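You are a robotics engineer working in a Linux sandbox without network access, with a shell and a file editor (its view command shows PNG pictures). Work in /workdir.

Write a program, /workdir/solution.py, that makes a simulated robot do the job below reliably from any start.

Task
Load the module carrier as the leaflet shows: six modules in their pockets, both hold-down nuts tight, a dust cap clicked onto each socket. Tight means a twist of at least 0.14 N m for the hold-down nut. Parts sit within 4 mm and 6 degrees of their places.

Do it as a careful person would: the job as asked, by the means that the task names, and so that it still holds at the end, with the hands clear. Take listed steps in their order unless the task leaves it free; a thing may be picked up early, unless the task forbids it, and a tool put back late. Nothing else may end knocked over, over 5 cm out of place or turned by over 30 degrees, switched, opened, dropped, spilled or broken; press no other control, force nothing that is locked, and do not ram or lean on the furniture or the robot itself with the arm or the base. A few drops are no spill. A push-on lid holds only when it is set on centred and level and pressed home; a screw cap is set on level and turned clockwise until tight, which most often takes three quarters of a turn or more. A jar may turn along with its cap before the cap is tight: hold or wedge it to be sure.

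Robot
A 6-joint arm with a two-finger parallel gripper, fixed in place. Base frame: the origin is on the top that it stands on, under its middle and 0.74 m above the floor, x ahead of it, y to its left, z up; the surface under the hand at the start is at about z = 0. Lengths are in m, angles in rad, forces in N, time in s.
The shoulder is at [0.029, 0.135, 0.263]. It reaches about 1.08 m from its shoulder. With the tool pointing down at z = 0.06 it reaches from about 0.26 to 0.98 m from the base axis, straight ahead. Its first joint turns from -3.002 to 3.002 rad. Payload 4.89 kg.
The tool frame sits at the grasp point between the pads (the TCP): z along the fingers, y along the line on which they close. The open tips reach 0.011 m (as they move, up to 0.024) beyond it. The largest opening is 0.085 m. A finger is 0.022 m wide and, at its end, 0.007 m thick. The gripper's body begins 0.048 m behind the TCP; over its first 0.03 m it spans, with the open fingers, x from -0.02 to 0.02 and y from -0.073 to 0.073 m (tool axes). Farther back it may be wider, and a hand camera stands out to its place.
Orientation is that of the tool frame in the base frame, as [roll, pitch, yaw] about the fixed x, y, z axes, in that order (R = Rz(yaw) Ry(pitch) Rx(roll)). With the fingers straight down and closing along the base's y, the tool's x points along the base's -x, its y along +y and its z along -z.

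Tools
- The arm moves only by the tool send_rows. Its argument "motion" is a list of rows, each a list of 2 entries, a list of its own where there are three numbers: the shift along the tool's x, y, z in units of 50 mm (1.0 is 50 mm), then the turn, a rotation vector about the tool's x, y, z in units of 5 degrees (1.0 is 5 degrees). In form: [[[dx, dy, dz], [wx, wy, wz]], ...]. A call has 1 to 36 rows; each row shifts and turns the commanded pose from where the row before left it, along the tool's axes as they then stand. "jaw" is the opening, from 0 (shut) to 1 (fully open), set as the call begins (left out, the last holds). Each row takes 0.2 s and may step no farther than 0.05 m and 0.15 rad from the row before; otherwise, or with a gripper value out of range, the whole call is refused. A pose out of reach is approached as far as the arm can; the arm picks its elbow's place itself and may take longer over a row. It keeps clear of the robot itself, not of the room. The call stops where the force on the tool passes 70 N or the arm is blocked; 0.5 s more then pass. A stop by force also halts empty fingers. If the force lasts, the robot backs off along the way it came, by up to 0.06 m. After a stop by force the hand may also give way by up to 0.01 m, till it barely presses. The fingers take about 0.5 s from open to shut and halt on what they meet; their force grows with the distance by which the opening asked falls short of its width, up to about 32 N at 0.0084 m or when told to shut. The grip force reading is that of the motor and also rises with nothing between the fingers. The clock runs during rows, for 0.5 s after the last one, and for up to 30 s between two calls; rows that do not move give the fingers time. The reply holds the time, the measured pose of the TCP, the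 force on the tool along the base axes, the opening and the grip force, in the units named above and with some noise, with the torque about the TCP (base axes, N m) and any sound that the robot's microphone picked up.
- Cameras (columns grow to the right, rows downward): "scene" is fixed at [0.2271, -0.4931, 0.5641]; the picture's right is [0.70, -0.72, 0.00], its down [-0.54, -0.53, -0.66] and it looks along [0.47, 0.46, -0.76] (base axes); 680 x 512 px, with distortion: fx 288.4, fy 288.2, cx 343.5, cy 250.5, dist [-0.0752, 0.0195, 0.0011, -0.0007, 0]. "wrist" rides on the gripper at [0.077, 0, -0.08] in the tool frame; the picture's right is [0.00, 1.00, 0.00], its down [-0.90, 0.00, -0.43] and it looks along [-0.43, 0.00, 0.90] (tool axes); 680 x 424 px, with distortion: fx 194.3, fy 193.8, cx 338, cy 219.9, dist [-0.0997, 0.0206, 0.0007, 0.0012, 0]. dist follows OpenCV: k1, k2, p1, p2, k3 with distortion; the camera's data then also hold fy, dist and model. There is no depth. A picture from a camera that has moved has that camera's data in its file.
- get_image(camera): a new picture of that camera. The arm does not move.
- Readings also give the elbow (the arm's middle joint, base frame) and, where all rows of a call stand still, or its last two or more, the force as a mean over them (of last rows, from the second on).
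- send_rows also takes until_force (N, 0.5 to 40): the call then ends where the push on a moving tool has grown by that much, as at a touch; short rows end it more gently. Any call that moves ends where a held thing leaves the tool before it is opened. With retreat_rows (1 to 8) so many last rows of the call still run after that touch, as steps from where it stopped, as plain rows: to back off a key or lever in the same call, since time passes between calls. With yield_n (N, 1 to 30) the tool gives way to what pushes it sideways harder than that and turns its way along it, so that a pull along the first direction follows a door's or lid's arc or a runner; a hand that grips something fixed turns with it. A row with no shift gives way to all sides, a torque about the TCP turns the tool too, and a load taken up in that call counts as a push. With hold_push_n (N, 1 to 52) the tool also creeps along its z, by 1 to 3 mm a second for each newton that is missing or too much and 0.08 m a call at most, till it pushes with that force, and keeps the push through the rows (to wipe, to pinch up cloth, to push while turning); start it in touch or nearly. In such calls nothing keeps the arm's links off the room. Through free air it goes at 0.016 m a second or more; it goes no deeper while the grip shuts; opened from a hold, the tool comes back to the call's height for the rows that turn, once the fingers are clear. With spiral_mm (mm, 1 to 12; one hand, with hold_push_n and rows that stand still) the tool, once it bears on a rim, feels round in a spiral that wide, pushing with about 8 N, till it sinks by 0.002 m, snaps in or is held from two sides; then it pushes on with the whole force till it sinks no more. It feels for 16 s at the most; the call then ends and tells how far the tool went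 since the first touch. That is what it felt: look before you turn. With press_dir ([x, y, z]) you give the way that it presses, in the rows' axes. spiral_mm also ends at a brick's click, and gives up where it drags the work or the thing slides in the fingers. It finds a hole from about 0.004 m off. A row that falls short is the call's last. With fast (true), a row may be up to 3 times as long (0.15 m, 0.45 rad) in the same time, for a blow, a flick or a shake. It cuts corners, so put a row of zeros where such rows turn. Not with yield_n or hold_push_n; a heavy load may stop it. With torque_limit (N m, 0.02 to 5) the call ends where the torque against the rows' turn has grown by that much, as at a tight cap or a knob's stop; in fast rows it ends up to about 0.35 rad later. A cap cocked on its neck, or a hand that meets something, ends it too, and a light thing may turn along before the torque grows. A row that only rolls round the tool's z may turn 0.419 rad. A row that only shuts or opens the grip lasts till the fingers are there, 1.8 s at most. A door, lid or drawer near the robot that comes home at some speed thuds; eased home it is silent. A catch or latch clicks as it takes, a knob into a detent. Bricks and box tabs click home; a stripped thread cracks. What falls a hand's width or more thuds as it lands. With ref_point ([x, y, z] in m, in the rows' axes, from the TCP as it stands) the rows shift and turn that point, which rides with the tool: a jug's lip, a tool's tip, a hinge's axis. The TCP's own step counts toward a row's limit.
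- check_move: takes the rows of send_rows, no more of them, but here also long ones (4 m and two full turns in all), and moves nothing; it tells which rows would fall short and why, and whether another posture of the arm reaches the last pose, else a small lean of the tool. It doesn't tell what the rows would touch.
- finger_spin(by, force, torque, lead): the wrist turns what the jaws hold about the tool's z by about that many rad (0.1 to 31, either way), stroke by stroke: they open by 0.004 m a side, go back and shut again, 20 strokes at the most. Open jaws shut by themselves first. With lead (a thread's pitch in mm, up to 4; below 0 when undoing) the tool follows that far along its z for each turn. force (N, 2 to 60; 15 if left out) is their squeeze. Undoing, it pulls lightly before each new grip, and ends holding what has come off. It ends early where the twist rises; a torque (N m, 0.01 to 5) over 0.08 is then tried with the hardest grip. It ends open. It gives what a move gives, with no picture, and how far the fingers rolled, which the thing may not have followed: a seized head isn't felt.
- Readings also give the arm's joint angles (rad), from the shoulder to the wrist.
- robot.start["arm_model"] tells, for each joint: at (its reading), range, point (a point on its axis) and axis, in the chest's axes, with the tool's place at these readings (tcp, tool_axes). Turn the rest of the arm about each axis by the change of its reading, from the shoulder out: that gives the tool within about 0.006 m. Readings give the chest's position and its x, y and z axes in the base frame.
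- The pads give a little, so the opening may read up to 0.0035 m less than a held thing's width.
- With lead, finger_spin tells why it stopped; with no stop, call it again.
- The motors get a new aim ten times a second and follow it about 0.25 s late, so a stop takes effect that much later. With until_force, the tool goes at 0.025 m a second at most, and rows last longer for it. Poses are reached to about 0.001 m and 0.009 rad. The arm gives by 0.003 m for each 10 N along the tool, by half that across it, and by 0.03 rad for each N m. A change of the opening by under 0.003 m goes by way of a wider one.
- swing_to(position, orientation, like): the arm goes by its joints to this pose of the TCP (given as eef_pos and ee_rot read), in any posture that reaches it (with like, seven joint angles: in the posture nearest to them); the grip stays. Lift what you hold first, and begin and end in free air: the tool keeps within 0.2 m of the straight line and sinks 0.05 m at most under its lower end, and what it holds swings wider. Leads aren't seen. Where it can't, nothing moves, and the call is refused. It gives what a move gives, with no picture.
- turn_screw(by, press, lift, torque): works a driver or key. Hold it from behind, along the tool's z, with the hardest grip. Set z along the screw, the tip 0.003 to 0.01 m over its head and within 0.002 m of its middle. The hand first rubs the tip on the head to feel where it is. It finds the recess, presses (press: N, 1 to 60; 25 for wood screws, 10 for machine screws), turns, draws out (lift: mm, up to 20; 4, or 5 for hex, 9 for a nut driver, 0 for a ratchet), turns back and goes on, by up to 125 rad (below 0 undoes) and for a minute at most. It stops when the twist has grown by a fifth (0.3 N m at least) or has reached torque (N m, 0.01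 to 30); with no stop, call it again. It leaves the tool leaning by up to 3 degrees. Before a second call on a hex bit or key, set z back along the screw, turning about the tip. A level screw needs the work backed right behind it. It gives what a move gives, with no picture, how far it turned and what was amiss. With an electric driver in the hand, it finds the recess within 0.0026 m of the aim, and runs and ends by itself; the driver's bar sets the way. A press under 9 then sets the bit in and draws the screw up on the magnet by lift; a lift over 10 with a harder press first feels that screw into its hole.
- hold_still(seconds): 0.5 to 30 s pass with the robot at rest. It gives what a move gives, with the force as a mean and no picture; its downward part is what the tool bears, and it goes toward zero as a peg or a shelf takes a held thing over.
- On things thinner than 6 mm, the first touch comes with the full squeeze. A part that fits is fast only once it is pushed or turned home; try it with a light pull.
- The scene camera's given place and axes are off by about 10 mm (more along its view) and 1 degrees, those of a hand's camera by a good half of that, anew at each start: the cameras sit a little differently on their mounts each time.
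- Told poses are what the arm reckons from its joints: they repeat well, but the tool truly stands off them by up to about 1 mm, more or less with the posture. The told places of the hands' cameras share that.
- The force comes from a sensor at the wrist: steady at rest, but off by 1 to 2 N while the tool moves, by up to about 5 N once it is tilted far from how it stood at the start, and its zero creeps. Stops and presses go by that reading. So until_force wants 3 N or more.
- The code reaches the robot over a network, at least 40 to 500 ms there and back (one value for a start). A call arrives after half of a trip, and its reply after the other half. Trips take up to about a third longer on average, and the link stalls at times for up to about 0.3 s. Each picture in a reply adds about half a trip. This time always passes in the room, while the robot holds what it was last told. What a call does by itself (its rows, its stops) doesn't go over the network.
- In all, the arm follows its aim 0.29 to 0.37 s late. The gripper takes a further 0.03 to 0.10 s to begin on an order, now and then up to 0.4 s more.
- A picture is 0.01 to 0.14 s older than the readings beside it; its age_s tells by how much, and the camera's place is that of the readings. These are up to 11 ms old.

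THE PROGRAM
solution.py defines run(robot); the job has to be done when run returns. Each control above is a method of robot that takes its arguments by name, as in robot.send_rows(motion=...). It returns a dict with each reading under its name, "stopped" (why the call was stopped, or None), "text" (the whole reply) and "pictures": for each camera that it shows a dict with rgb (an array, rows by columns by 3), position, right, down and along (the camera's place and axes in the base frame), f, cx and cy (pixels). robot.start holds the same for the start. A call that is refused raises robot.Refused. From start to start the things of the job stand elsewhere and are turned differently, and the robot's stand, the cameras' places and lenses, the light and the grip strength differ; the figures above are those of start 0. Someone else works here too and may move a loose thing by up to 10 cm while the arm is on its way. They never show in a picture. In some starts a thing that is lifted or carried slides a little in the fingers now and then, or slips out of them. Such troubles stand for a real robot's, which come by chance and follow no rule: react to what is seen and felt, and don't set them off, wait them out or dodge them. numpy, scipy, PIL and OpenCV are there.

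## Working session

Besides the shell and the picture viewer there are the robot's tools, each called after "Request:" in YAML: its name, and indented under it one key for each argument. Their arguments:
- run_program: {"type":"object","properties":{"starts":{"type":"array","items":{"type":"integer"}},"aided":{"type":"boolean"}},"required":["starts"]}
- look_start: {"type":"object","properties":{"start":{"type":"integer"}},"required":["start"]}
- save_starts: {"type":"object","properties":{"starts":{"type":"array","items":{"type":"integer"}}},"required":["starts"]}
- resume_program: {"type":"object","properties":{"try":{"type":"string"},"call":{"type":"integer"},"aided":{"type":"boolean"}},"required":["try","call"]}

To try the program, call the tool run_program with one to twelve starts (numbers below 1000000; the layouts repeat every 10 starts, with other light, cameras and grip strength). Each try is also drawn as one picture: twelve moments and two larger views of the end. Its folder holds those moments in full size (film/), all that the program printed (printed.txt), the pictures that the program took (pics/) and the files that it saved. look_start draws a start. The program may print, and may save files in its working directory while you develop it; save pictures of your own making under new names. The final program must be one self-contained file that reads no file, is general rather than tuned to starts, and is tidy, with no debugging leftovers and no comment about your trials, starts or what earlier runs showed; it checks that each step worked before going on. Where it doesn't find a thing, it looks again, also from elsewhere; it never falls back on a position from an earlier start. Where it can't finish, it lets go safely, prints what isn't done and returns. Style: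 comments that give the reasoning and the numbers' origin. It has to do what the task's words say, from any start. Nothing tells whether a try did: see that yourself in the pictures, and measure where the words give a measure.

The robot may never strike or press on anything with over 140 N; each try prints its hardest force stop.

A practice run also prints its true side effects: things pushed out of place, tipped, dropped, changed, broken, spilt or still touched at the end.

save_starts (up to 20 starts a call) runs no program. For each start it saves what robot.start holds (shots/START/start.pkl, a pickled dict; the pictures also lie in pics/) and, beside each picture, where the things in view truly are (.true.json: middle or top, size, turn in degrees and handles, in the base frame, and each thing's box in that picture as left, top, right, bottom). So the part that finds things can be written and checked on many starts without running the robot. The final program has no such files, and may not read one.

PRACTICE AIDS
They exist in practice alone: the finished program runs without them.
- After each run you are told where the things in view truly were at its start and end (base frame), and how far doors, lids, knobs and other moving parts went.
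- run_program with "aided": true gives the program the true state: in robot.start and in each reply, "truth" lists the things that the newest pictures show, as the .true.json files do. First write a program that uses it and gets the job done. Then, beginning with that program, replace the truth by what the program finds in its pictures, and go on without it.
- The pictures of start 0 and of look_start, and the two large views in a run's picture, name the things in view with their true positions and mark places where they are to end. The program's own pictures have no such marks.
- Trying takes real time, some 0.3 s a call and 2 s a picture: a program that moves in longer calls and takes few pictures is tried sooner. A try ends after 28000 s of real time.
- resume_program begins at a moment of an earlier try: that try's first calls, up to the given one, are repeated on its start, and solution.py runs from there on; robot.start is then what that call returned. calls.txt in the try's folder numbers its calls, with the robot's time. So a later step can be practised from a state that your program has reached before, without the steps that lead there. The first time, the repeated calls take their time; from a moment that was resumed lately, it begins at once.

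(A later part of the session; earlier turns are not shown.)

```bash
cd /workdir; cat src/p3_vision.py src/p4_arm.py
```

```text
# ------------------------------------------------------------------ vision

class View:
    """One picture with its camera; mount_error corrects the told pose."""

    def __init__(self, picture, opening=None, mount_error=np.zeros(6)):
        axes = np.array([picture[k] for k in ("right", "down", "along")]).T
        self.told = frame(Rotation.from_matrix(axes).as_matrix(), picture["position"])
        self.focal = np.array([picture["f"], picture.get("fy", picture["f"])])
        self.centre = np.array([picture["cx"], picture["cy"]])
        self.dist = np.array(picture.get("dist", np.zeros(5)))
        self.tool = self.told @ inv(MOUNT)
        self.screens = STAND + ([] if opening is None else placed(hand_solids(opening), self.tool))
        self.correct(mount_error)
        # Most of any picture is grey table, wall or floor. Scaling that to a
        # neutral 150 takes out the camera's brightness and colour cast.
        rgb = picture["rgb"].astype(np.float32)
        sample = rgb[::4, ::4].reshape(-1, 3)
        shade = sample.mean(1)
        white = np.median(sample[shade > 0.6 * np.percentile(shade, 90)], 0)
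        self.rgb = cv2.GaussianBlur(rgb * (150 / white), (0, 0), 0.6)

    def correct(self, mount_error):
        self.pose = self.told @ nudge(mount_error)
        self.eye = self.pose[:3, 3]

    def project(self, points):
        """Pixels of points; far off the picture for those beside or behind it."""
        p = (points - self.eye) @ self.pose[:3, :3]
        depth = np.maximum(p[..., 2], 1e-6)
        x, y = np.clip(p[..., 0] / depth, -4, 4), np.clip(p[..., 1] / depth, -4, 4)
        k1, k2, p1, p2, k3 = self.dist
        r2 = x * x + y * y
        gain = 1 + r2 * (k1 + r2 * (k2 + r2 * k3))
        bent = np.stack([x * gain + 2 * p1 * x * y + p2 * (r2 + 2 * x * x),
                         y * gain + 2 * p2 * x * y + p1 * (r2 + 2 * y * y)], -1)
        return np.where((p[..., 2:] > 0.01) & (r2 < 8)[..., None],
                        bent * self.focal + self.centre, -1e3)

    def shows(self, points, screens=(), grow=1 * MM):
        pixels = self.project(points)
        inside = ((pixels > 4) & (pixels < np.array(self.rgb.shape[1::-1]) - 5)).all(-1)
        return inside & ~hidden(self.screens + list(screens), self.eye, points, grow)

    def colours(self, pixels):
        pixels = pixels.astype(np.float32)
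        return cv2.remap(self.rgb, pixels[..., 0], pixels[..., 1], cv2.INTER_LINEAR)

    def from_above(self, corner, shape, step, z, screens=()):
        """The level plane at height z as a map (x by y), and where it is seen."""
        cells = np.stack(np.indices(shape), -1) * step + corner
        points = np.dstack([cells, np.full(shape, z)])
        return self.colours(self.project(points)), self.shows(points, screens, 3 * MM)


def find_edges(view, model, pose, reach, screens=()):
    """Look for the model's edges within reach pixels of where pose puts them.

    Gives the samples that should show, the pixel found for each, the edge's
    normal in the picture, and a weight that is zero where none was found.
    """
    eye = apply(inv(pose), view.eye)
    sight = unit(eye - model.point)
    front, wall = (sight * model.face).sum(1), (sight * model.side).sum(1)
    beyond = model.point + (model.face + model.side) * 0.4 * MM
    outline = ~model.mark & (front * wall < 0) & ~hidden(model.solids, eye, beyond, upto=9)
    crease = ~model.mark & (front > 0.2) & (wall > 0.2) & (model.wall == 0)
    marked = model.mark & (front > 0.15) & np.select(
        [model.wall > 0, model.wall < 0], [wall > 0.15, wall < -0.05], True)
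    inward = np.where(outline[:, None], -model.face - model.side, -model.side)
    mix = np.where(outline[:, None], model.colour, model.mix)
    points = apply(pose, model.point)
    use = np.flatnonzero((outline | crease | marked) & view.shows(points, screens)
                         & ~hidden(model.solids, eye, model.point, -0.4 * MM))
    if not len(use):
        return use, np.zeros((0, 2)), np.zeros((0, 2)), np.zeros(0)

    pixels = view.project(points[use])

    def in_picture(direction):
        return view.project(points[use] + direction[use] @ pose[:3, :3].T * 1e-4) - pixels

    tangent = unit(in_picture(np.cross(model.face, model.side)))
    normal = tangent[:, ::-1] * (1, -1)
    normal *= np.sign((normal * in_picture(inward)).sum(1))[:, None]
    steps = np.arange(-reach - 1, reach + 1.01, 0.25)
    line = pixels[:, None] + normal[:, None] * steps[:, None]
    strip = sum(view.colours(line + tangent[:, None] * k) for k in (-1.2, 0, 1.2)) / 3
    profile = np.einsum("nkc,nc->nk", strip, mix[use])
    slope, steps = profile[:, 4:] - profile[:, :-4], steps[2:-2]
    # Which face of a crease is the brighter depends on the hand's shadow.
    slope = np.where(crease[use, None], np.abs(slope), slope)
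    best = np.argmax(slope * np.exp(-0.5 * (steps / (1.2 * reach)) ** 2), 1)
    best = np.clip(best, 2, len(steps) - 3)
    before, peak, after = (slope[np.arange(len(use)), best + k] for k in (-2, 0, 2))
    fine = 0.25 * (before - after) / np.minimum(before - 2 * peak + after, -1e-6)
    found = pixels + normal * (steps[best] + np.clip(fine, -0.5, 0.5))[:, None]
    # Grain gives slopes of about one grey level a pixel.
    clear = (peak > 2) & (peak > 0.97 * np.maximum(before, after))
    return use, found, normal, clear * np.minimum(peak / 8, 1)


# How far a pose may be from its guess: shifts and turns, in level axes that head as the thing does.
LYING = np.array([20 * MM, 20 * MM, 0.05 * MM, 0.001, 0.001, 0.3])
RESTING = np.array([20 * MM, 20 * MM, 1 * MM, 0.003, 0.003, 0.3])  # large things show the arm's own error
SLID = np.array([0.05 * MM, 0.05 * MM, 8 * MM, 0.002, 0.002, 0.002])
THREADED = np.array([0.15 * MM, 0.15 * MM, 8 * MM, 0.002, 0.002, 0.002])
FALLEN = np.array([20 * MM, 20 * MM, 5 * MM, 0.01, 0.01, 0.3])
FREE = np.array([8 * MM, 8 * MM, 8 * MM, 0.2, 0.2, 0.2])


def fit(view, model, guess, spread=LYING, screens=(), doubt=5 * MM):
    """Refine a pose on the edges. Also gives the share of them that agree."""
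    pose = guess
    axes = np.kron(np.eye(2), (inv(level(guess)) @ guess)[:3, :3])
    prior = axes.T @ np.diag(spread ** -2) @ axes
    widest = max(3, doubt * view.focal[0] / np.linalg.norm(view.eye - guess[:3, 3]))
    for reach in (widest, widest, 0.4 * widest + 1.8, 3, 2, 2):
        use, found, normal, weight = find_edges(view, model, pose, reach, screens)
        if (weight > 0).sum() < 12:
            return guess, 0.0
        local = model.point[use]
        for _ in range(4):
            points = apply(pose, local)
            pixels = view.project(points)
            miss = ((found - pixels) * normal).sum(1)
            slope = np.stack([((view.project(points + axis * 1e-5) - pixels) * normal).sum(1)
                              for axis in pose[:3, :3].T], 1) / 1e-5
            jacobian = np.c_[slope, np.cross(local, slope)]
            trust = weight / (1 + (miss / (reach / 4)) ** 2) / 0.7 ** 2
            matrix = jacobian.T @ (jacobian * trust[:, None]) + prior
            pull = jacobian.T @ (miss * trust) - prior @ offset(guess, pose)
            pose = pose @ nudge(np.linalg.solve(matrix, pull))
    return pose, float(((np.abs(miss) < 0.8) & (weight > 0)).sum() / max(len(use), 30))


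def best_fit(view, model, guesses, spread=LYING, screens=(), doubt=5 * MM):
    """A fit holds only within some 5 mm close up, so it is begun from several
    guesses, the likeliest first, until one agrees well."""
    best = guesses[0], 0.0
    for guess in guesses:
        pose, score = fit(view, model, guess, spread, screens, doubt)
        if score > best[1] + 0.02:
            best = pose, score
        if best[1] > 0.75:
            break
    return best


def calibrate(views, carrier, screens):
    """The hand camera's mount error and the carrier's pose, from views of the
    carrier with the hand turned and shifted."""
    def unpack(x):
        for view in views:
            view.correct(x[:6])
        return carrier @ flat(*x[6:])

    # The task gives the mount's error as about 6 mm and half a degree.
    spread = np.array([6 * MM] * 3 + [0.01] * 3 + [0.03, 0.03, 0.2])
    x = np.zeros(9)
    for reach in (14, 12, 10, 7, 5, 3, 2, 2):
        pose = unpack(x)
        edges = [find_edges(view, CARRIER, pose, reach, screens) for view in views]

        def misses(x):
            points = apply(unpack(x), CARRIER.point)
            return np.concatenate([((found - view.project(points[use])) * normal).sum(1) * weight
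                                   for view, (use, found, normal, weight) in zip(views, edges)]
                                  + [x / spread * reach / 4])

        x = least_squares(misses, x, loss="cauchy", f_scale=reach / 5, x_scale=spread,
                          max_nfev=10).x
    return x[:6], unpack(x)


def correlate(view, looks, spots, yaws, step, screens=(), blur=0.6):
    """How well the looks match at each spot (x, y) and yaw: their normalised
    correlation, lessened where only a part of the thing would show."""
    points, colours, mixes = looks
    margin = np.hypot(points[:, 0], points[:, 1]).max() + 2 * step
    corner = spots.min(0) - margin
    shape = tuple(np.ceil((spots.max(0) + margin - corner) / step).astype(int))
    heights, layer = np.unique(points[:, 2].round(4), return_inverse=True)
    maps = []
    for z in heights:
        rgb, seen = view.from_above(corner, shape, step, z, screens)
        smooth = cv2.GaussianBlur(np.minimum(rgb, 190) @ mixes, (0, 0), blur)
        maps.append(np.dstack([smooth, (smooth ** 2).sum(-1), np.ones(shape)]) * seen[..., None])
    maps = np.array(maps, np.float32).reshape(-1, 5)
    wanted = colours @ mixes
    sums = np.c_[wanted, (wanted ** 2).sum(1), np.ones(len(points))].astype(np.float32).T
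    base = np.round((spots - corner) / step).astype(int) @ (shape[1], 1)
    scores = np.zeros((len(spots), len(yaws)))
    for k, yaw in enumerate(yaws):
        cells = np.round(apply(flat(0, 0, yaw), points)[:, :2] / step).astype(int)
        index = cells @ (shape[1], 1) + layer * shape[0] * shape[1]
        s = sums @ maps.take(base[:, None] + index, 0)  # sums of products, looks by map
        count = np.maximum(s[:, 4, 4], 1)
        mean_map, mean_looks = s[:, 4, :3] / count[:, None], s[:, :3, 4] / count[:, None]
        both = np.trace(s[:, :3, :3], axis1=1, axis2=2) / count - (mean_map * mean_looks).sum(1)
        # The small floors keep plain areas from matching by their grain.
        var_map = s[:, 4, 3] / count - (mean_map ** 2).sum(1) + 100
        var_looks = s[:, 3, 4] / count - (mean_looks ** 2).sum(1) + 0.005
        scores[:, k] = both / np.sqrt(var_map * var_looks) * np.sqrt(count / len(points))
    return scores


def grid(centre, half, step):
    n = round(half / step)
    return np.array(list(itertools.product(range(-n, n + 1), repeat=2))) * step + centre


def best_match(views, looks, spots, yaws, step, screens=()):
    """The pose at which the looks match best over all views, and its score."""
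    scores = sum(np.maximum(correlate(view, looks, spots, yaws, step, screens), 0) ** 3
                 for view in views)
    i, k = np.unravel_index(scores.argmax(), scores.shape)
    return flat(*spots[i], yaws[k]), scores[i, k] ** (1 / 3)


def find_near(views, looks, guess, screens=()):
    yaws = yaw_of(guess) + np.arange(-6, 7) * 1.5 * DEG
    return best_match(views, looks, grid(guess[:2, 3], 0.04, 0.005), yaws, 0.005, screens)


def find_large(views, looks, centre, radius, yaws=np.arange(48) * 7.5 * DEG, screens=()):
    """Search a disc of the table for the carrier or the leaflet."""
    spots = grid(centre, radius, 0.02)
    spots = spots[(np.linalg.norm(spots - centre, axis=1) < radius)
                  & (np.linalg.norm(spots, axis=1) > 0.25)]
    pose, _ = best_match(views, looks, spots, yaws, 0.02, screens)
    return find_near(views, looks, pose, screens)


def find_modules(view, centre, half, rise, screens):
    """Rough poses of what may be modules, face up within half of centre, at the height rise."""
    step = 4 * MM
    n = round(half / step)
    corner = np.array(centre) - n * step
    rgb, seen = view.from_above(corner, (2 * n + 1, 2 * n + 1), step, rise + 12 * MM, screens)
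    # Only spots with fine detail all round them are worth a closer test.
    shade = rgb @ GREY.astype(np.float32)
    detail = np.abs(shade - cv2.GaussianBlur(shade, (0, 0), 2.5)) > 0.04 * shade + 1
    busy = cv2.blur((detail & seen).astype(np.float32), (15, 15)) > 0.3
    spots = np.argwhere(busy[::2, ::2]) * 2 * step + corner
    if not len(spots):
        return []
    looks = MODULE_LOOKS[0] + rise * EZ, *MODULE_LOOKS[1:]
    yaws = np.arange(36) * 10 * DEG
    scores = correlate(view, looks, spots, yaws, step, screens, 1.0)
    found = []
    while scores.max() > 0.42 and len(found) < 12:
        i, k = np.unravel_index(scores.argmax(), scores.shape)
        scores[np.linalg.norm(spots - spots[i], axis=1) < 0.05] = 0
        found.append(best_match([view], looks, grid(spots[i], 8 * MM, 2 * MM),
                                yaws[k] + np.arange(-4, 5) * 2.5 * DEG, 2 * MM, screens))
    return [level(pose, rise) for pose, score in found if score > 0.42]


def coloured(rgb, model):
    """Where a picture has the strong red of a cap or the yellow of a nut."""
    r, g, b = np.moveaxis(rgb, -1, 0)
    if model is CAP:
        return (r - g > 0.27 * r + 6) & (g - b < 0.15 * r + 2)
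    return (g - b > 0.28 * r + 6) & (g > 0.7 * r) & (g < 1.05 * r)


def find_coloured(view, model, centre, half, rise, screens):
    """Rough poses of caps or nuts, by colour and size."""
    step = 2 * MM
    n = round(half / step)
    corner = np.array(centre) - n * step
    rgb, seen = view.from_above(corner, (2 * n + 1, 2 * n + 1), step, rise + 9 * MM, screens)
    _, labels = cv2.connectedComponents((coloured(rgb, model) & seen).astype(np.uint8))
    footprint = 4 * model.solids[0].half[0] * model.solids[0].half[1]
    found = []
    for label in np.flatnonzero(np.bincount(labels.ravel()) * step ** 2 > 0.4 * footprint)[1:]:
        cells = np.argwhere(labels == label) * step + corner
        sizes, axes = np.linalg.eigh(np.cov(cells.T))
        if sizes[1] < 0.035 ** 2:
            found.append(flat(*cells.mean(0), np.arctan2(axes[1, 1], axes[0, 1]), rise))
    return found


def candidates(view, model, centre, half, rise, screens):
    if model is MODULE:
        return find_modules(view, centre, half, rise, screens)
    return find_coloured(view, model, centre, half, rise, screens)

# --------------------------------------------------------------------- arm

# Link lengths, from the arm_model that the robot tells.
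SHOULDER = np.array([0.06, 0, 0.263])
UPPER_ARM, FOREARM, WRIST_SIDE, WRIST_LINK, HAND_LENGTH = 0.425, 0.392, 0.134, 0.1, 0.242
FULL_OPENING = 0.085
STILL = [[0, 0, 0], [0, 0, 0]]


def stance(pose):
    """A tool pose as (first joint, radius, height, wrist pitch, swing, roll).

    Straight lines in these terms sweep round the base and never take the
    last joint through its dead zone.
    """
    x, _, z, tcp = pose[:3].T
    wrist = tcp - HAND_LENGTH * z - SHOULDER
    first = np.arctan2(wrist[1], wrist[0]) - np.arcsin(min(WRIST_SIDE / np.hypot(*wrist[:2]), 1))
    out = np.array([np.cos(first), np.sin(first), 0])
    side = np.cross(EZ, out)
    link = unit(np.cross(z, side))
    return np.array([first, (tcp - SHOULDER) @ out, tcp[2], np.arctan2(-link[2], link @ out),
                     np.arccos(z @ side), np.arctan2(-x @ np.cross(z, link), -x @ link)])


class Postures:
    """The arm at a list of stances: tool poses, joint angles and link balls."""

    def __init__(self, stances):
        first, radius, height, pitch, swing, roll = np.array(stances).T[..., None]
        out = np.cos(first) * EX + np.sin(first) * EY
        side = np.cross(EZ, out)
        link = out * np.cos(pitch) - EZ * np.sin(pitch)
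        z = np.cross(side, link) * np.sin(swing) + side * np.cos(swing)
        x = -link * np.cos(roll) - np.cross(z, link) * np.sin(roll)
        tcp = (SHOULDER * (1, 1, 0) + out * radius + EZ * height
               + side * (WRIST_SIDE + HAND_LENGTH * np.cos(swing)))
        self.tools = np.tile(np.eye(4), (len(tcp), 1, 1))
        self.tools[:, :3] = np.stack([x, np.cross(z, x), z, tcp], -1)

        wrist = tcp - HAND_LENGTH * z
        end = wrist - WRIST_LINK * link - WRIST_SIDE * side
        ahead, up = ((end - SHOULDER) * out).sum(1, keepdims=True), end[:, 2:] - SHOULDER[2]
        bend = np.arccos(np.clip((ahead ** 2 + up ** 2 - UPPER_ARM ** 2 - FOREARM ** 2)
                                 / (2 * UPPER_ARM * FOREARM), -1, 1))
        lean = np.arctan2(ahead, up) - np.arctan2(FOREARM * np.sin(bend),
                                                  UPPER_ARM + FOREARM * np.cos(bend))
        elbow = SHOULDER + UPPER_ARM * (out * np.sin(lean) + EZ * np.cos(lean))
        self.joints = np.hstack([first, lean, bend, lean + bend - pitch, swing, roll])

        def tube(a, b, radius, count):
            return [np.c_[a + (b - a) * s, np.full(len(tcp), radius)]
                    for s in np.linspace(0, 1, count)]

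        self.inner = np.stack(tube(SHOULDER + 0 * side, SHOULDER + 0.14 * side, 0.062, 3)
                              + tube(SHOULDER + 0.138 * side, elbow + 0.138 * side, 0.058, 8), 1)
        self.fore = np.stack(tube(elbow, elbow, 0.062, 1) + tube(elbow, end, 0.042, 9), 1)
        self.outer = np.stack(tube(end, end + WRIST_SIDE * side, 0.045, 3)
                              + tube(wrist - 0.015 * z, wrist + 0.1 * z, 0.045, 3), 1)


# Joint limits, drawn in from the told ranges: the upper arm leans back no
# farther than the stand reaches, the elbow stays off full stretch, and it
# folds only so far that the wrist clears the upper arm (found by check_move).
JOINTS_LOW = np.array([-2.9, -0.3, 0.22, -1.05, 0.35, -3.02])
JOINTS_HIGH = np.array([2.9, 1.9, 2.785, 4.65, 2.8, 3.02])
# The loaded carrier is the highest of the low things; travel stays above it.
LOW_THINGS = Solid((-2000, -2000, -100), (2000, 2000, 52))
TABLE = Solid((-2000, -2000, -100), (2000, 2000, 0))
TRAVEL_MARGIN = 12 * MM


def hand_balls(opening, load=()):
    """Balls (x, y, z, radius) in the tool frame that cover palm, camera,
    fingers and the points of a load."""
    w, tip = opening / 2 / MM, tip_reach(opening) / MM
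    balls = [(0, 0, -72, 28), (0, 0, -108, 39), (85, 0, -92, 25), (50, 0, -118, 15),
             (-55, 0, -115, 25)]
    for s in (1, -1):
        balls += [(x, s * (w + 3.7), tip - 3.7 - back, 3.7)
                  for x in (-7.3, 0, 7.3) for back in (0, 8, 16, 24, 32)]
        balls += [(0, s * (w + 8), tip - 14, 7), (0, s * (w + 8), tip - 26, 7),
                  (0, s * (w + 12), tip - 48, 16), (0, s * (44 + w / 4), -64, 18)]
    return np.array([*(np.array(balls) * MM), *((*point, 0) for point in load)])


def gaps(stances, balls, tall, low):
    """Room to spare at each stance, below zero where there is none. Gives three
    tables: for the joints, for the robot's own body, and for each other solid."""
    arm = Postures(stances)
    centres = balls[:, :3] @ arm.tools[:, :3, :3].transpose(0, 2, 1) + arm.tools[:, None, :3, 3]
    hand = np.dstack([centres, np.tile(balls[:, 3], (len(centres), 1))])
    moving = np.hstack([hand, arm.outer, arm.fore])
    links = np.hstack([arm.inner, arm.fore])

    def gap(solid, these):
        return (solid.distance(these[..., :3]) - these[..., 3]).min(1)

    between = (np.linalg.norm(hand[:, :, None, :3] - links[:, None, :, :3], axis=-1)
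               - hand[:, :, None, 3] - links[:, None, :, 3])
    body = [between.min((1, 2)) - 12 * MM, gap(POLE, links)] + [gap(s, moving) for s in STAND]
    # Tall things are known only to a centimetre or so.
    others = [gap(s, moving) - 15 * MM for s in tall] + [gap(s, hand) for s in low]
    joints = np.minimum(arm.joints - JOINTS_LOW, JOINTS_HIGH - arm.joints)
    return joints, np.array(body).T, np.array(others).T


def fits(poses, balls, tall, low):
    joints, body, others = gaps([stance(pose) for pose in poses], balls, tall, low)
    return joints.min() > 0 and body.min() > 3 * MM and others.min() > 0.4 * MM


def routes(start, goal):
    """Ways between two stances by way of a height and a radius, short and low ones first."""
    found = [[start, goal]]
    for height in (0, 0.1, 0.13, 0.17, 0.24, 0.33):
        up, down = (np.r_[c[:2], max(c[2], height), c[3:]] for c in (start, goal))
        found.append([start, up, down, goal])
        for radius in (0.3, 0.42, 0.56, 0.72):
            sweep = [np.r_[c[0], radius, c[2:]] for c in (up, down)]
            found += [[start, *before, *sweep, *after, goal]
                      for before in ([], [up]) for after in ([], [down])]
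    weights = np.array([0.6, 1, 2, 0.25, 0.25, 0.1])
    return sorted(found, key=lambda way: np.linalg.norm(np.diff(way, axis=0) * weights, axis=1).sum())


def strides(poses):
    """Lengths and angles of the steps between poses."""
    cosines = (np.einsum("nij,nij->n", poses[1:, :3, :3], poses[:-1, :3, :3]) - 1) / 2
    return (np.linalg.norm(np.diff(poses[:, :3, 3], axis=0), axis=1),
            np.arccos(np.clip(cosines, -1, 1)))


def stepped(way, step=0.036, angle=0.13):
    """Stances along a way, a row apart. Each corner comes twice, so that the
    lagging arm does not cut it."""
    stances = [way[0]]
    for a, b in zip(way, way[1:]):
        lengths, angles = strides(Postures(np.linspace(a, b, 21)).tools)
        count = int(np.ceil(20 * max(lengths.max() / step, angles.max() / angle) - 1e-3))
        if count:
            stances += [*np.linspace(a, b, count + 1)[1:], b]
    return np.array(stances)


class Arm:
    """Turns poses into rows and keeps the newest readings."""

    def __init__(self, robot):
        self.robot = robot
        self.clicked = False
        self.read(robot.start)

    def read(self, reply):
        self.tool = frame(Rotation.from_euler("xyz", reply["ee_rot"]).as_matrix(), reply["eef_pos"])
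        self.opening = float(np.clip(reply["opening"], 0, FULL_OPENING))
        self.clicked |= any(word in str(reply.get("heard")) for word in ("snap", "click"))
        return reply

    def call(self, control, **arguments):
        try:
            return getattr(self.robot, control)(**arguments)
        except self.robot.Refused as refusal:
            raise Trouble(f"{control} was refused: {refusal}") from refusal

    def rows(self, poses):
        steps = [offset(a, b) for a, b in zip([self.tool, *poses], poses)]
        return [[(s[:3] / 0.05).tolist(), (s[3:] / (5 * DEG)).tolist()] for s in steps]

    def send(self, rows, opening=None, **options):
        if opening is not None:
            options["jaw"] = min(opening / FULL_OPENING, 1.0)
        for first in range(0, len(rows), 36):
            reply = self.read(self.call("send_rows", motion=rows[first:first + 36], **options))
            if reply["stopped"]:
                break
        return reply

    def line(self, goal, step, start=None):
        """Poses on the straight way to goal."""
        start = self.tool if start is None else start
        whole = offset(start, goal)
        count = int(max(np.linalg.norm(whole[:3]) / step, np.linalg.norm(whole[3:]) / 0.08)) + 1
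        return [start @ nudge(whole * (k + 1) / count) for k in range(count)]

    def near(self, goal, length, angle):
        miss = offset(self.tool, goal)
        return np.linalg.norm(miss[:3]) < length and np.linalg.norm(miss[3:]) < angle

    def follow(self, poses, opening=None):
        """A free move; the still rows let the arm settle before the next picture."""
        reply = self.send(self.rows(poses) + [STILL] * 2, opening)
        if reply["stopped"] or not self.near(poses[-1], 6 * MM, 0.04):
            raise Trouble(f"a move ended early ({reply['stopped']})")

    def move(self, goal, step=0.025):
        self.follow(self.line(goal, step))

    def rise(self, height, step=0.015):
        self.move(shift(0, 0, height) @ self.tool, step)

    def feel(self, goal, force):
        """Go slowly toward goal until something pushes back; tells if it did."""
        return bool(self.send(self.rows(self.line(goal, 4 * MM)), until_force=force)["stopped"])

    def jaws(self, opening):
        self.send([STILL], opening)

    def allows(self, stances):
        """Whether the robot's own guard against meeting itself lets a way pass."""
        picks = np.unique(np.linspace(1, len(stances) - 1, 36).round().astype(int))
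        poses = Postures(stances[picks]).tools
        return "would fall short" not in self.call("check_move", motion=self.rows(poses))

    def reaches(self, pose, balls):
        """Close to the robot's body its guard has the last word on a pose."""
        goal = stance(pose)
        if gaps([goal], balls, [], [TABLE])[1].min() > 30 * MM:
            return True
        start = stance(self.tool)
        middle = [np.array([c[0], 0.55, 0.25, 0, np.pi / 2, c[5]]) for c in (start, goal)]
        return self.allows(stepped([start, *middle, stance(pose @ shift(0, 0, -0.1)), goal]))

    def travel(self, goal, tall, low, load=(), opening=None):
        """Go to a pose by the best way that is clear."""
        balls = np.vstack([hand_balls(self.opening, load), hand_balls(opening or self.opening)])
        ends = np.array([self.tool[:3, 3], goal[:3, 3]])
        low = [solid for solid in low if solid.distance(ends).min() < 0.2] + [TABLE, LOW_THINGS]
        for way in routes(stance(self.tool), stance(goal)):
            stances = stepped(way, 0.018, 0.13)
            joints, body, others = gaps(stances, balls, tall, low)
            lengths, angles = strides(Postures(stances).tools)
            gone = np.r_[0, np.cumsum(lengths + 0.08 * angles)]
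            # No gap may be tighter on the way than at its ends; from under
            # the travel height the way must climb by at least 3 in 10.
            table = np.hstack([body, others])
            need = np.tile(np.minimum(table[0], table[-1]), (len(table), 1))
            need[:, -1] = np.minimum(table[0, -1] + 0.3 * gone, table[-1, -1] + 0.3 * (gone[-1] - gone))
            if ((table < np.minimum(need, TRAVEL_MARGIN) - 1 * MM).any()
                    or (joints < np.minimum(np.minimum(joints[0], joints[-1]), 0) - 0.01).any()):
                continue
            stances = stepped(way)
            if len(stances) > 1 and (body.min() > 30 * MM or self.allows(stances)):
                return self.follow(Postures(stances[1:]).tools, opening)
        raise Trouble("no clear way to the next pose")
```

```bash
cd /workdir; cat src/p5_grips.py src/p6_scene.py
```

```text
# ------------------------------------------------------------------- grips

DOWN = turn(EX * np.pi)
FINGER_PLAY = 12 * MM  # the jaws open this much wider than the part
APPROACH = shift(0, 0, -0.07)  # from here the part fills the middle of the picture
UPRIGHT = 31 * DEG  # a part goes into its place only in a grip that leans less
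LEANS = np.array([0, 8, -8, 15, -15, 22, -22, 30, -30, 38, 45, 52, 60]) * DEG


class Grip:
    """A pinch on two opposite faces of a part; tool is the hand in the part's frame.

    The hand may lean about the line on which it closes (above zero: camera
    on top). The fingers' lowest corner stays at the height floor, and moves
    from the side of the face to its middle as the lean nears 45 degrees.
    """

    def __init__(self, middle, floor, heading, width, lean, cost):
        corner = np.copysign(11 * MM, -lean)
        self.tool = (flat(*middle, heading, floor) @ shift(corner * np.cos(2 * lean), 0, 0) @ DOWN
                     @ turn(EY * lean) @ shift(-corner, 0, -tip_reach(width)))
        self.width, self.lean = width, lean
        self.opening = min(width + FINGER_PLAY, FULL_OPENING)
        self.cost = cost + abs(lean) / (10 * DEG) * (1 if lean > 0 else 1.2)
        self.pinch = np.abs(self.tool[:3, 1]) > 0.99  # the part's axis along which the pads close


def grips(middle, floor, faces):
    return [Grip(middle, floor * MM, heading * DEG, width * MM, lean, cost)
            for heading, width, cost in faces for lean in LEANS]


def all_round(width, cost):
    return [(heading, width, cost) for heading in range(0, 360, 30)]


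# A module is held by its socket, with the tips above the components: best by
# the socket's ends, with the camera over the board. A cap is held by its ends
# or sides, and a nut by its hub, above the flange.
GRIPS = {
    MODULE: grips(SOCKET[:2, 3], 17.5, [(-90, 46, 0), (90, 46, 3), (0, 16, 3.5), (180, 16, 4)]),
    CAP: grips((0, 0), 1.5, [(90, 51.6, 0), (-90, 51.6, 0), (0, 21.6, 1.5), (180, 21.6, 1.5)]),
    NUT: grips((0, 0), 6.5, all_round(27, 0))}
# Rougher pinches are enough to drag a part into reach: askew on the socket or
# the cap, across the module's board, or on its coil.
DRAGS = {
    MODULE: (grips((26 * MM, -19 * MM), 1.5, [(0, 73, 0), (180, 73, 0)])
             + grips(SOCKET[:2, 3], 17.5, all_round(49, 1))
             + grips((-26 * MM, -26 * MM), 11.8, all_round(19, 4))),
    CAP: grips((0, 0), 1.5, all_round(56, 0)),
    NUT: grips((0, 0), 1.5, all_round(48, 0))}
# Turns about the upright that leave a part the same.
SAME = {MODULE: [np.eye(4)], CAP: [np.eye(4), turn(EZ * np.pi)],
        NUT: [turn(EZ * k * 30 * DEG) for k in range(12)]}


# ----------------------------------------------------------- what is where

FOUND = 0.42  # true things agree on half of their edges or more, false ones on under a third


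class Part:
    """A part at a pose; a fallen one does not lie flat and face up on the table."""

    def __init__(self, model, pose, fallen=False):
        self.model, self.pose, self.fallen = model, pose, fallen
        self.middle = apply(pose, 11 * MM * EZ)


class Place:
    """Where a part belongs. seat is its pose there in the carrier's frame, or
    for a cap in that of the module under it; mouth is how far above the seat
    the part first meets the rim."""

    def __init__(self, name, model, seat, mouth, under=None):
        self.name, self.model, self.seat, self.mouth, self.under = name, model, seat, mouth, under
        self.filled = self.fastened = self.done = False

    def pose(self, carrier):
        return (self.under.pose(carrier) if self.under else carrier) @ self.seat


def round_about(pose, length):
    """A pose and its neighbours on the table, as guesses for a fit."""
    return [shift(x * length, y * length, 0) @ pose for x, y in
            ((0, 0), (1, 0), (-1, 0), (0, 1), (0, -1), (1, 1), (-1, -1), (1, -1), (-1, 1))]


def in_line(view, a, b):
    """How far part b's middle is from the line of sight through that of a."""
    return np.linalg.norm(np.cross(unit(a.middle - view.eye), b.middle - view.eye))


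class Scene:
    """Finds the things of the job and keeps track of them."""

    def __init__(self, arm):
        self.arm = arm
        self.mount_error = np.zeros(6)
        self.carrier = None
        self.leaflet = []
        # Until the leaflet is found it could stand anywhere, 0.265 m high.
        self.tall = [Solid((-2000, -2000, 0), (2000, 2000, 265))]
        self.places, self.loose = [], []
        self.table = []  # spots that are known to be on the table
        self.drops = []  # (model, spot) where a part left the fingers

    def loaded(self, but=None):
        return [Part(place.model, place.pose(self.carrier))
                for place in self.places if place.filled and place is not but]

    def screens(self, but=None):
        return self.leaflet + [solid for part in self.loaded(but)
                               for solid in placed(part.model.solids, part.pose)]

    def low(self, near=None, but=None):
        """Solids of the carrier and the parts; loose ones with 2 mm to spare."""
        if self.carrier is None:
            return []
        solids = placed(CARRIER.solids, self.carrier)
        for parts, grow in ((self.loaded(), 0), (self.loose, 2)):
            solids += [solid for part in parts if part is not but
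                       for solid in placed(part.model.solids, part.pose, grow)]
        return [s for s in solids if near is None or s.distance(near[:3, 3]) < 0.2]

    def picture(self):
        view = View(self.arm.call("get_image", camera="wrist")["pictures"]["wrist"],
                    self.arm.opening, self.mount_error)
        self.arm.tool = view.tool  # moves then start from the very pose that was measured from
        return view

    def overview(self):
        return View(self.arm.call("get_image", camera="scene")["pictures"]["scene"])

    def look_at(self, spot, distance, roll=None):
        """A picture of a spot (x, y) from a clear pose, with the wrist rolled about so."""
        roll = stance(self.arm.tool)[5] if roll is None else roll
        balls, aim = hand_balls(FULL_OPENING), np.r_[spot, 0.01]
        options = []
        for lean, heading in itertools.product((0, 20, 40, 55, -20), range(0, 360, 20)):
            pose = (flat(*spot, heading * DEG, 0.01) @ DOWN @ turn(EY * lean * DEG)
                    @ shift(0, 0, -distance))
            options.append((abs(lean) / 15 + abs(stance(pose)[5] - roll), pose))
        for _, pose in sorted(options, key=lambda option: option[0]):
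            if (fits([pose], balls, self.tall, [LOW_THINGS])
                    and not hidden(STAND + self.leaflet, apply(pose, MOUNT[:3, 3]), aim)
                    and self.arm.reaches(pose, balls)):
                self.arm.travel(pose, self.tall, self.low(), opening=FULL_OPENING)
                return self.picture()
        raise Trouble("no clear pose to look from")

    # Getting the bearings

    def find_carrier(self):
        """The first, rough find. Gives the pictures that were used."""
        arm = self.arm
        arm.rise(max(0, 0.31 - arm.tool[2, 3]), 0.025)
        home = stance(arm.tool)
        for sweep, roll in ((0, 0), (0.4, 1.5), (-0.4, -1.5), (0, 2.8)):
            if roll:
                arm.travel(Postures([np.r_[home[0] + sweep, home[1:5], roll]]).tools[0], self.tall, [])
            views = [self.overview(), self.picture()]
            guess, _ = find_large(views, carrier_looks(), (0.15, 0), 0.85)
            try:
                views.append(self.look_at(guess[:2, 3], 0.3))
            except Trouble:
                continue
            guess, _ = find_near(views[-1:], carrier_looks(), guess)
            pose, score = best_fit(views[-1], CARRIER, round_about(guess, 6 * MM), FREE)
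            if score > FOUND:
                self.carrier = level(pose)
                return views
        raise Trouble("the carrier was not found")

    def find_leaflet(self, views):
        """The leaflet stands near the carrier; look round until two searches agree."""
        roll, before = stance(self.arm.tool)[5], None
        for turns in (1, 0.5, 1.5, 0.25):
            views.append(self.look_at(self.carrier[:2, 3], 0.3, wrap(roll + turns * np.pi)))
            pose, score = find_large(views, LEAFLET_LOOKS, self.carrier[:2, 3], 0.55)
            if score > 0.55 or (score > 0.3 and before is not None and apart(before, pose) < 0.04):
                return pose
            before = pose
        raise Trouble("the leaflet was not found")

    def stand_leaflet(self, pose):
        self.leaflet = placed(LEAFLET_SOLIDS, pose)
        self.tall = self.leaflet + [WALL.at(pose)]

    def calibrate(self):
        """Four views of the carrier, a quarter turn apart, show how the camera really sits."""
        for _ in range(3):
            views = [self.look_at(self.carrier[:2, 3], 0.16, roll) for roll in (-2.3, -0.8, 0.8, 2.3)]
            steps = [offset(self.carrier, find_near([view], carrier_looks(), self.carrier)[0])
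                     for view in views]
            self.mount_error, carrier = calibrate(views, self.carrier @ nudge(np.mean(steps, 0)),
                                                  self.leaflet)
            checks = [fit(view, CARRIER, carrier, RESTING, self.leaflet) for view in views]
            if all(score > 0.6 and apart(pose, carrier) < 1 * MM for pose, score in checks):
                self.carrier = carrier
                return views
            # Most likely the carrier was moved between the pictures.
            self.mount_error = np.zeros(6)
            self.carrier, _ = find_large(views[-1:], carrier_looks(), self.carrier[:2, 3], 0.15)
        raise Trouble("the hand camera could not be calibrated")

    def get_bearings(self):
        views = self.find_carrier()
        leaflet = self.find_leaflet(views)
        self.stand_leaflet(leaflet)
        views = views[2:] + self.calibrate()
        for view in views:
            view.correct(self.mount_error)
        closer, score = find_near(views, LEAFLET_LOOKS, leaflet)
        self.stand_leaflet(closer if score > 0.35 else leaflet)

        # The leaflet fills the far row first, or the left one as seen by its reader.
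        if np.cos(yaw_of(self.carrier) - yaw_of(leaflet) - 45 * DEG) < 0:
            self.carrier = self.carrier @ turn(EZ * np.pi)
        pockets = [Place(f"module {k + 1}", MODULE, pose, CARRIER_TOP - POCKET_FLOOR)
                   for k, pose in enumerate(POCKETS)]
        studs = [Place(f"nut {k + 1}", NUT, stud @ shift(0, 0, NUT_START), STUD_TOP - CARRIER_TOP - NUT_START)
                 for k, stud in enumerate(STUDS)]
        sockets = [Place(f"cap {k + 1}", CAP, CAP_SEAT, 8 * MM, pocket) for k, pocket in enumerate(pockets)]
        self.places = pockets + studs + sockets
        self.table = list(apply(self.carrier, CARRIER.hull)[:, :2])
        for view in views[-4:]:
            self.notice(view, self.carrier[:2, 3], 0.45)

    # Loose parts

    def measure(self, view, model, guess):
        """(score, part) for a part that lies flat on the table near the guess."""
        pose, score = best_fit(view, model, round_about(guess, 4 * MM)[:5], screens=self.leaflet)
        return score, Part(model, shift(*pose[:2, 3], 0) if model is NUT else level(pose))

    def measure_fallen(self, view, model, guess):
        """The same for a part that lies on something, or on its side or back.
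        With more freedom any fit is better, so the score is marked down."""
        guesses = []
        if model is MODULE:
            guesses = [guess @ turn(np.array(tilt) * 10 * DEG) for tilt in (0 * EX, EX, -EX, EY, -EY)]
        for rest in RESTS[model] if model is not MODULE else ():
            headings = 1 if rest % 180 == 0 else 2 if model is CAP else 12
            for yaw in np.arange(headings) * 2 * np.pi / headings:
                pose = guess @ turn(EZ * yaw) @ turn(EX * rest * DEG) @ shift(0, 0, -9 * MM)
                guesses.append(shift(0, 0, guess[2, 3] - model.lowest(pose)) @ pose)
        pose, score = max((fit(view, model, pose, FREE if model is MODULE else FALLEN, self.leaflet)
                           for pose in guesses), key=lambda found: found[1])
        if model.lowest(pose) < -6 * MM:
            score = 0
        return score - 0.1, Part(model, pose, fallen=True)

    def detect(self, view, centre, half):
        found = []
        for model in (MODULE, NUT, CAP):
            loaded = [part for part in self.loaded() if part.model is model]
            screens = self.leaflet + [solid for part in loaded for solid in placed(model.solids, part.pose)]
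            options = [self.measure(view, model, guess)
                       for guess in candidates(view, model, centre, half, 0, screens)]
            for kind, spot in self.drops:
                if kind is model and np.linalg.norm(np.r_[spot, 0] - view.eye) < 0.35:
                    options += [self.measure_fallen(view, model, guess) for rise in (0, 20 * MM)
                                for guess in candidates(view, model, spot, 0.16, rise, screens)]
            for score, part in sorted(options, key=lambda option: -option[0]):
                if (score > FOUND and all(np.linalg.norm(part.middle - other.middle) > 8 * MM for other in loaded)
                        and all(in_line(view, part, other) > 0.4 * model.radius
                                for other in found if other.model is model)):
                    upright = tilt_of(part.pose) < 3 * DEG and abs(part.pose[2, 3]) < 4 * MM
                    found.append(self.measure(view, model, level(part.pose))[1]
                                 if part.fallen and upright else part)
        return found

    def plain(self, view, spots):
        """Which spots (x, y) the view shows near and steeply enough to find a part there."""
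        points = np.c_[np.reshape(spots, (-1, 2)), np.full(np.size(spots) // 2, 0.01)]
        corners = points[:, None] + np.c_[grid((0, 0), 0.035, 0.035), np.zeros(9)]
        distance = np.linalg.norm(points - view.eye, axis=1)
        return view.shows(corners, self.leaflet).all(1) & (distance < min(0.5, 1.7 * view.eye[2]))

    def notice(self, view, centre, half):
        """Bring the list of loose parts up to date with a hand picture."""
        fresh = [part for part in self.detect(view, centre, half + 0.05)
                 if np.linalg.norm(part.middle - view.eye) < 0.6]
        self.table += [part.middle[:2] for part in fresh]

        def outdated(old):
            return (any(apart(old.pose, new.pose) < old.model.radius for new in fresh if new.model is old.model)
                    or (np.abs(old.middle[:2] - centre).max() < half and self.plain(view, old.middle[:2])[0]))

        self.loose = fresh + [old for old in self.loose if not outdated(old)]

    def lacking(self, model):
        """Whether fewer such parts are known than are still needed."""
        return (sum(part.model is model for part in self.loose)
                < sum(place.model is model and not place.filled for place in self.places))

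    def survey(self, models):
        """Look where the scene camera hints at parts, then at the rest of the
        table round the carrier, until all such parts are known."""
        if not any(map(self.lacking, models)):
            return
        middle = self.carrier[:2, 3]
        hints = [part.middle[:2] for part in self.detect(self.overview(), middle, 0.75)
                 if part.model in models and all(apart(part.pose, other.pose) > 0.04 for other in self.loose)]
        cells = sorted(grid(middle, 0.66, 0.06), key=lambda cell: np.linalg.norm(cell - middle))
        cells = [cell for cell in cells if np.linalg.norm(cell - middle) < 0.66 and all(
            solid.distance(np.r_[cell, 0.05]) > 0.02 for solid in STAND + self.tall)]
        spots = np.array(hints + cells)
        while any(map(self.lacking, models)) and len(spots):
            # The hand stays within 0.45 m of the carrier, well off the side walls.
            aim = middle + (spots[0] - middle) * min(1, 0.45 / (np.linalg.norm(spots[0] - middle) + MM))
            spots = spots[1:]
            try:
                view = self.look_at(aim, 0.22)
            except Trouble:
                continue
            self.notice(view, aim, 0.4)
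            spots = spots[~self.plain(view, spots)]

    # The carrier and what is on it

    def track_carrier(self, view, screens=()):
        """The carrier is loose, so it is measured anew for each part, and
        searched for within the 10 cm by which someone may have moved it."""
        pose, score = best_fit(view, CARRIER, round_about(self.carrier, 6 * MM), RESTING,
                               self.screens() + list(screens))
        if score < 0.65:
            screens = self.leaflet + list(screens)
            looks = carrier_looks(sum(part.model is MODULE for part in self.loaded()))
            guess, _ = find_large([view], looks, self.carrier[:2, 3], 0.12,
                                  yaw_of(self.carrier) + np.arange(-6, 7) * 7.5 * DEG, screens)
            pose, score = best_fit(view, CARRIER, round_about(guess, 6 * MM), RESTING, screens)
        if score < 0.55:
            raise Trouble("the carrier does not show")
        self.carrier = pose

    def seated(self, view, place, screens=()):
        """The pose of the part in its place, or None if it does not show there
        within the task's 4 mm and 6 degrees. A nut may be anywhere on its thread."""
        seat = place.pose(self.carrier)
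        model, spread, guesses = place.model, LYING, round_about(seat, 2 * MM)[:5]
        if model is MODULE:
            model, spread = SEATED, RESTING
        if model is NUT:
            spread, guesses = THREADED, [shift(0, 0, z * MM) @ seat for z in (0, -4, 4, -8)]
        pose, score = best_fit(view, model, guesses, spread, self.screens(but=place) + list(screens), 3 * MM)
        miss = offset(seat, pose) * (1, 1, 0.4 if model is NUT else 1, 1, 1, 1)
        if score > 0.5 and np.linalg.norm(miss[:3]) < 4 * MM and np.linalg.norm(miss[3:]) < 6 * DEG:
            return pose
        return None

    def aim(self, view, place, screens=()):
        """The pose of a place, measured in this picture."""
        self.track_carrier(view, screens)
        if place.under:
            pose = self.seated(view, place.under, screens)
            if pose is None:
                raise Trouble(f"{place.under.name} does not show in its pocket")
            place.under.seat = inv(self.carrier) @ pose
        pose = place.pose(self.carrier)
        return level(pose, pose[2, 3])
```

```bash
cd /workdir; cat src/p7_plan.py
```

```text
# ------------------------------------------------ choosing a part and a grip

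CARRY_HEIGHT = 0.066  # just clear of the loaded carrier, so that a slip is a short fall

# What to do next with a part. "put": into its place, turned by goal; "park": down
# on the table at goal; "drag" and "tip": move the hand to goal in a rough grip.
Plan = collections.namedtuple("Plan", "action part grip tool goal")


def cheapest(options):
    return [option[1:] for option in sorted(options, key=lambda option: option[0])]


def awkward(spots):
    """How far spots (x, y) are from the middle of the arm's reach."""
    return np.abs(np.linalg.norm(spots - SHOULDER[:2], axis=-1) - 0.58)


class Planner:
    def __init__(self, arm, scene):
        self.arm, self.scene = arm, scene

    def clear(self, poses, grip, low):
        """Whether the open hand fits at the poses; the first is the one that it works at."""
        balls = hand_balls(grip.opening)
        return fits(poses, balls, self.scene.tall, low + [TABLE]) and self.arm.reaches(poses[0], balls)

    def can_take(self, part, grip, tool, but=None):
        poses = [tool @ shift(0, 0, -back) for back in (0, 0.015, 0.04, 0.07)]
        own = placed(part.model.solids, part.pose, -2 if part.fallen else 0)
        return self.clear(poses, grip, self.scene.low(part.pose, but or part) + own)

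    def can_put(self, tool, grip, bottom, but=None):
        poses = [shift(0, 0, rise) @ tool for rise in (0, 0.015, CARRY_HEIGHT - bottom)]
        return self.clear(poses + [tool @ APPROACH], grip, self.scene.low(tool, but))

    def lead(self, tool):
        """The grip that the hand already stands over is kept unless another is clearly better."""
        return 1.5 * self.arm.near(tool @ APPROACH, 0.02, 0.2)

    def endings(self, place):
        """(cost, grip, turn) for the ways to put a part in its place, best first.
        The camera sees most when it stands over the carrier."""
        seat, found = place.pose(self.scene.carrier), []
        for grip in GRIPS[place.model]:
            if abs(grip.lean) < UPRIGHT:
                tools = [(seat @ same @ grip.tool, same) for same in SAME[place.model]]
                options = [(grip.cost + 20 * apart(tool @ MOUNT, self.scene.carrier)
                            + 0.1 * abs(stance(tool)[5]), grip, same) for tool, same in tools]
                found += sorted(options, key=lambda option: option[0])[:4]
        return sorted(found, key=lambda option: option[0])

    def free_poses(self, part):
        """Level poses at clear spots of the table within easy reach, the nearest first."""
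        scene = self.scene
        outline = cv2.convexHull(np.float32(scene.table))
        spots = grid(scene.carrier[:2, 3], 0.6, 0.02)
        spots = spots[awkward(spots) < 0.24]
        for solid in scene.low(but=part) + scene.tall + STAND:
            spots = spots[solid.distance(np.c_[spots, np.full(len(spots), 0.01)]) > part.model.radius + 0.02]
        spots = [spot for spot in spots if cv2.pointPolygonTest(outline, tuple(spot), True) > -0.01]
        spots.sort(key=lambda spot: np.linalg.norm(spot - part.middle[:2]))
        picked = []
        for spot in spots:
            if len(picked) < 10 and all(np.linalg.norm(spot - other) > 0.05 for other in picked):
                picked.append(spot)
        return [flat(*spot, yaw_of(part.pose) + k * 30 * DEG)
                for spot in picked for k in (0, 1, -1, 2, -2, 3, -3, 4, -4, 5, -5, 6)]

    def parking(self, part, grip, next_grips):
        """A pose on the table at which the part can go from this grip to one of the next."""
        for goal in self.free_poses(part):
            if self.can_put(goal @ grip.tool, grip, 0, part) and any(
                    self.can_take(Part(part.model, goal), other, goal @ other.tool, part)
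                    for other in next_grips):
                return goal
        return None

    def proper(self, parts, place):
        """A part goes straight to its place if one grip suits both ends, and
        else by way of the table."""
        seat = place.pose(self.scene.carrier)
        endings = self.endings(place)

        @functools.cache
        def can_end(k):
            _, grip, same = endings[k]
            return self.can_put(seat @ same @ grip.tool, grip, seat[2, 3])

        can_take = functools.cache(lambda part, grip: self.can_take(part, grip, part.pose @ grip.tool))
        options = []
        for part in parts:
            costs = {grip: apart(part.pose, seat) - self.lead(part.pose @ grip.tool) for grip in GRIPS[part.model]}
            options += [(costs[grip] + cost, part, grip, k) for k, (cost, grip, _) in enumerate(endings)]
            options += [(costs[grip] + endings[0][0] + 8 + grip.cost, part, grip, None) for grip in costs]
        for part, grip, k in cheapest(options):
            if k is not None:
                if can_end(k) and can_take(part, grip):
                    return Plan("put", part, grip, part.pose @ grip.tool, endings[k][2])
            elif can_take(part, grip):
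                good = itertools.islice(filter(can_end, range(len(endings))), 4)
                goal = self.parking(part, grip, [endings[k][1] for k in good])
                if goal is not None:
                    return Plan("park", part, grip, part.pose @ grip.tool, goal)
        return None

    def dragging(self, part):
        """Slide a part over the table toward the middle of the arm's reach."""
        scene = self.scene
        others = scene.low(part.pose, part)
        points = apply(part.pose, part.model.hull)

        def room(step):
            return min(solid.distance(points + step).min() for solid in others + scene.tall + STAND)

        steps = [flat(0, 0, k * 15 * DEG)[:3, 0] * length for length in (0.07, 0.035) for k in range(24)]
        steps = [step for step in steps if awkward(part.middle[:2] + step[:2]) < awkward(part.middle[:2]) - 0.015
                 and min(room(step * share) for share in (0.25, 0.5, 0.75, 1)) > min(room(0), 2 * MM) - MM]
        steps.sort(key=lambda step: awkward(part.middle[:2] + step[:2]))
        options = [(grip.cost - self.lead(part.pose @ grip.tool), grip) for grip in DRAGS[part.model]]
        for grip, in cheapest(options):
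            tool = part.pose @ grip.tool
            if steps and self.can_take(part, grip, tool):
                for step in steps:
                    goal = shift(*step) @ tool
                    if self.clear([goal, shift(*step / 2) @ tool, goal @ APPROACH], grip, others):
                        return Plan("drag", part, grip, tool, goal)
        return None

    def tipping(self, part):
        """Take a fallen cap or nut to a free spot, and tip it toward upright by up
        to a quarter turn, as much as the hand can; it then drops onto its base."""
        model, tilt = part.model, tilt_of(part.pose)
        # Among the components the fingers can come down only to the carrier's top.
        on_carrier = CARRIER.solids[0].at(self.scene.carrier).distance(part.middle * (1, 1, 0)) < 0
        base = flat(*part.middle[:2], yaw_of(part.pose), max(model.lowest(part.pose), on_carrier * CARRIER_TOP))
        if tilt < 45 * DEG:
            choices, tips = GRIPS[model], (0,)
        else:
            width = 2 * model.solids[0].half[0] / MM + 4
            choices, tips = grips((0, 0), 1.5, [(90, width, 0), (-90, width, 0)]), (90, 75, 60)
        spots = self.free_poses(part)
        for tip in tips:
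            for grip, in cheapest([(grip.cost - self.lead(base @ grip.tool), grip) for grip in choices]):
                hand = turn(-EX * tip * DEG) @ grip.tool
                if hand[2, 2] > -0.45 or not self.can_take(part, grip, base @ grip.tool):
                    continue
                balls = hand_balls(grip.opening, apply(inv(base @ grip.tool) @ part.pose, model.hull))
                height = 8 * MM - (apply(hand, balls[:, :3])[:, 2] - balls[:, 3]).min()
                for spot in spots:
                    goal = shift(0, 0, height) @ spot @ hand
                    if self.can_put(goal, grip, 0.02, part):
                        return Plan("tip", part, grip, base @ grip.tool, goal)
        return None

    def plan(self, place):
        """The next thing to do for a place. Fallen parts go first: they may be in the way."""
        parts = [part for part in self.scene.loose if part.model is place.model]
        if not parts:
            raise Trouble(f"no {place.model.name} was found")
        fallen = [part for part in parts if part.fallen]
        lying = [part for part in parts if not part.fallen]
        attempts = itertools.chain(
            (self.proper([part], place) if part.model is MODULE else self.tipping(part) for part in fallen),
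            (self.proper(group, place) for group in [lying]), map(self.dragging, lying))
        for plan in attempts:
            if plan:
                return plan
        raise Trouble(f"no {place.model.name} can be gripped")
```

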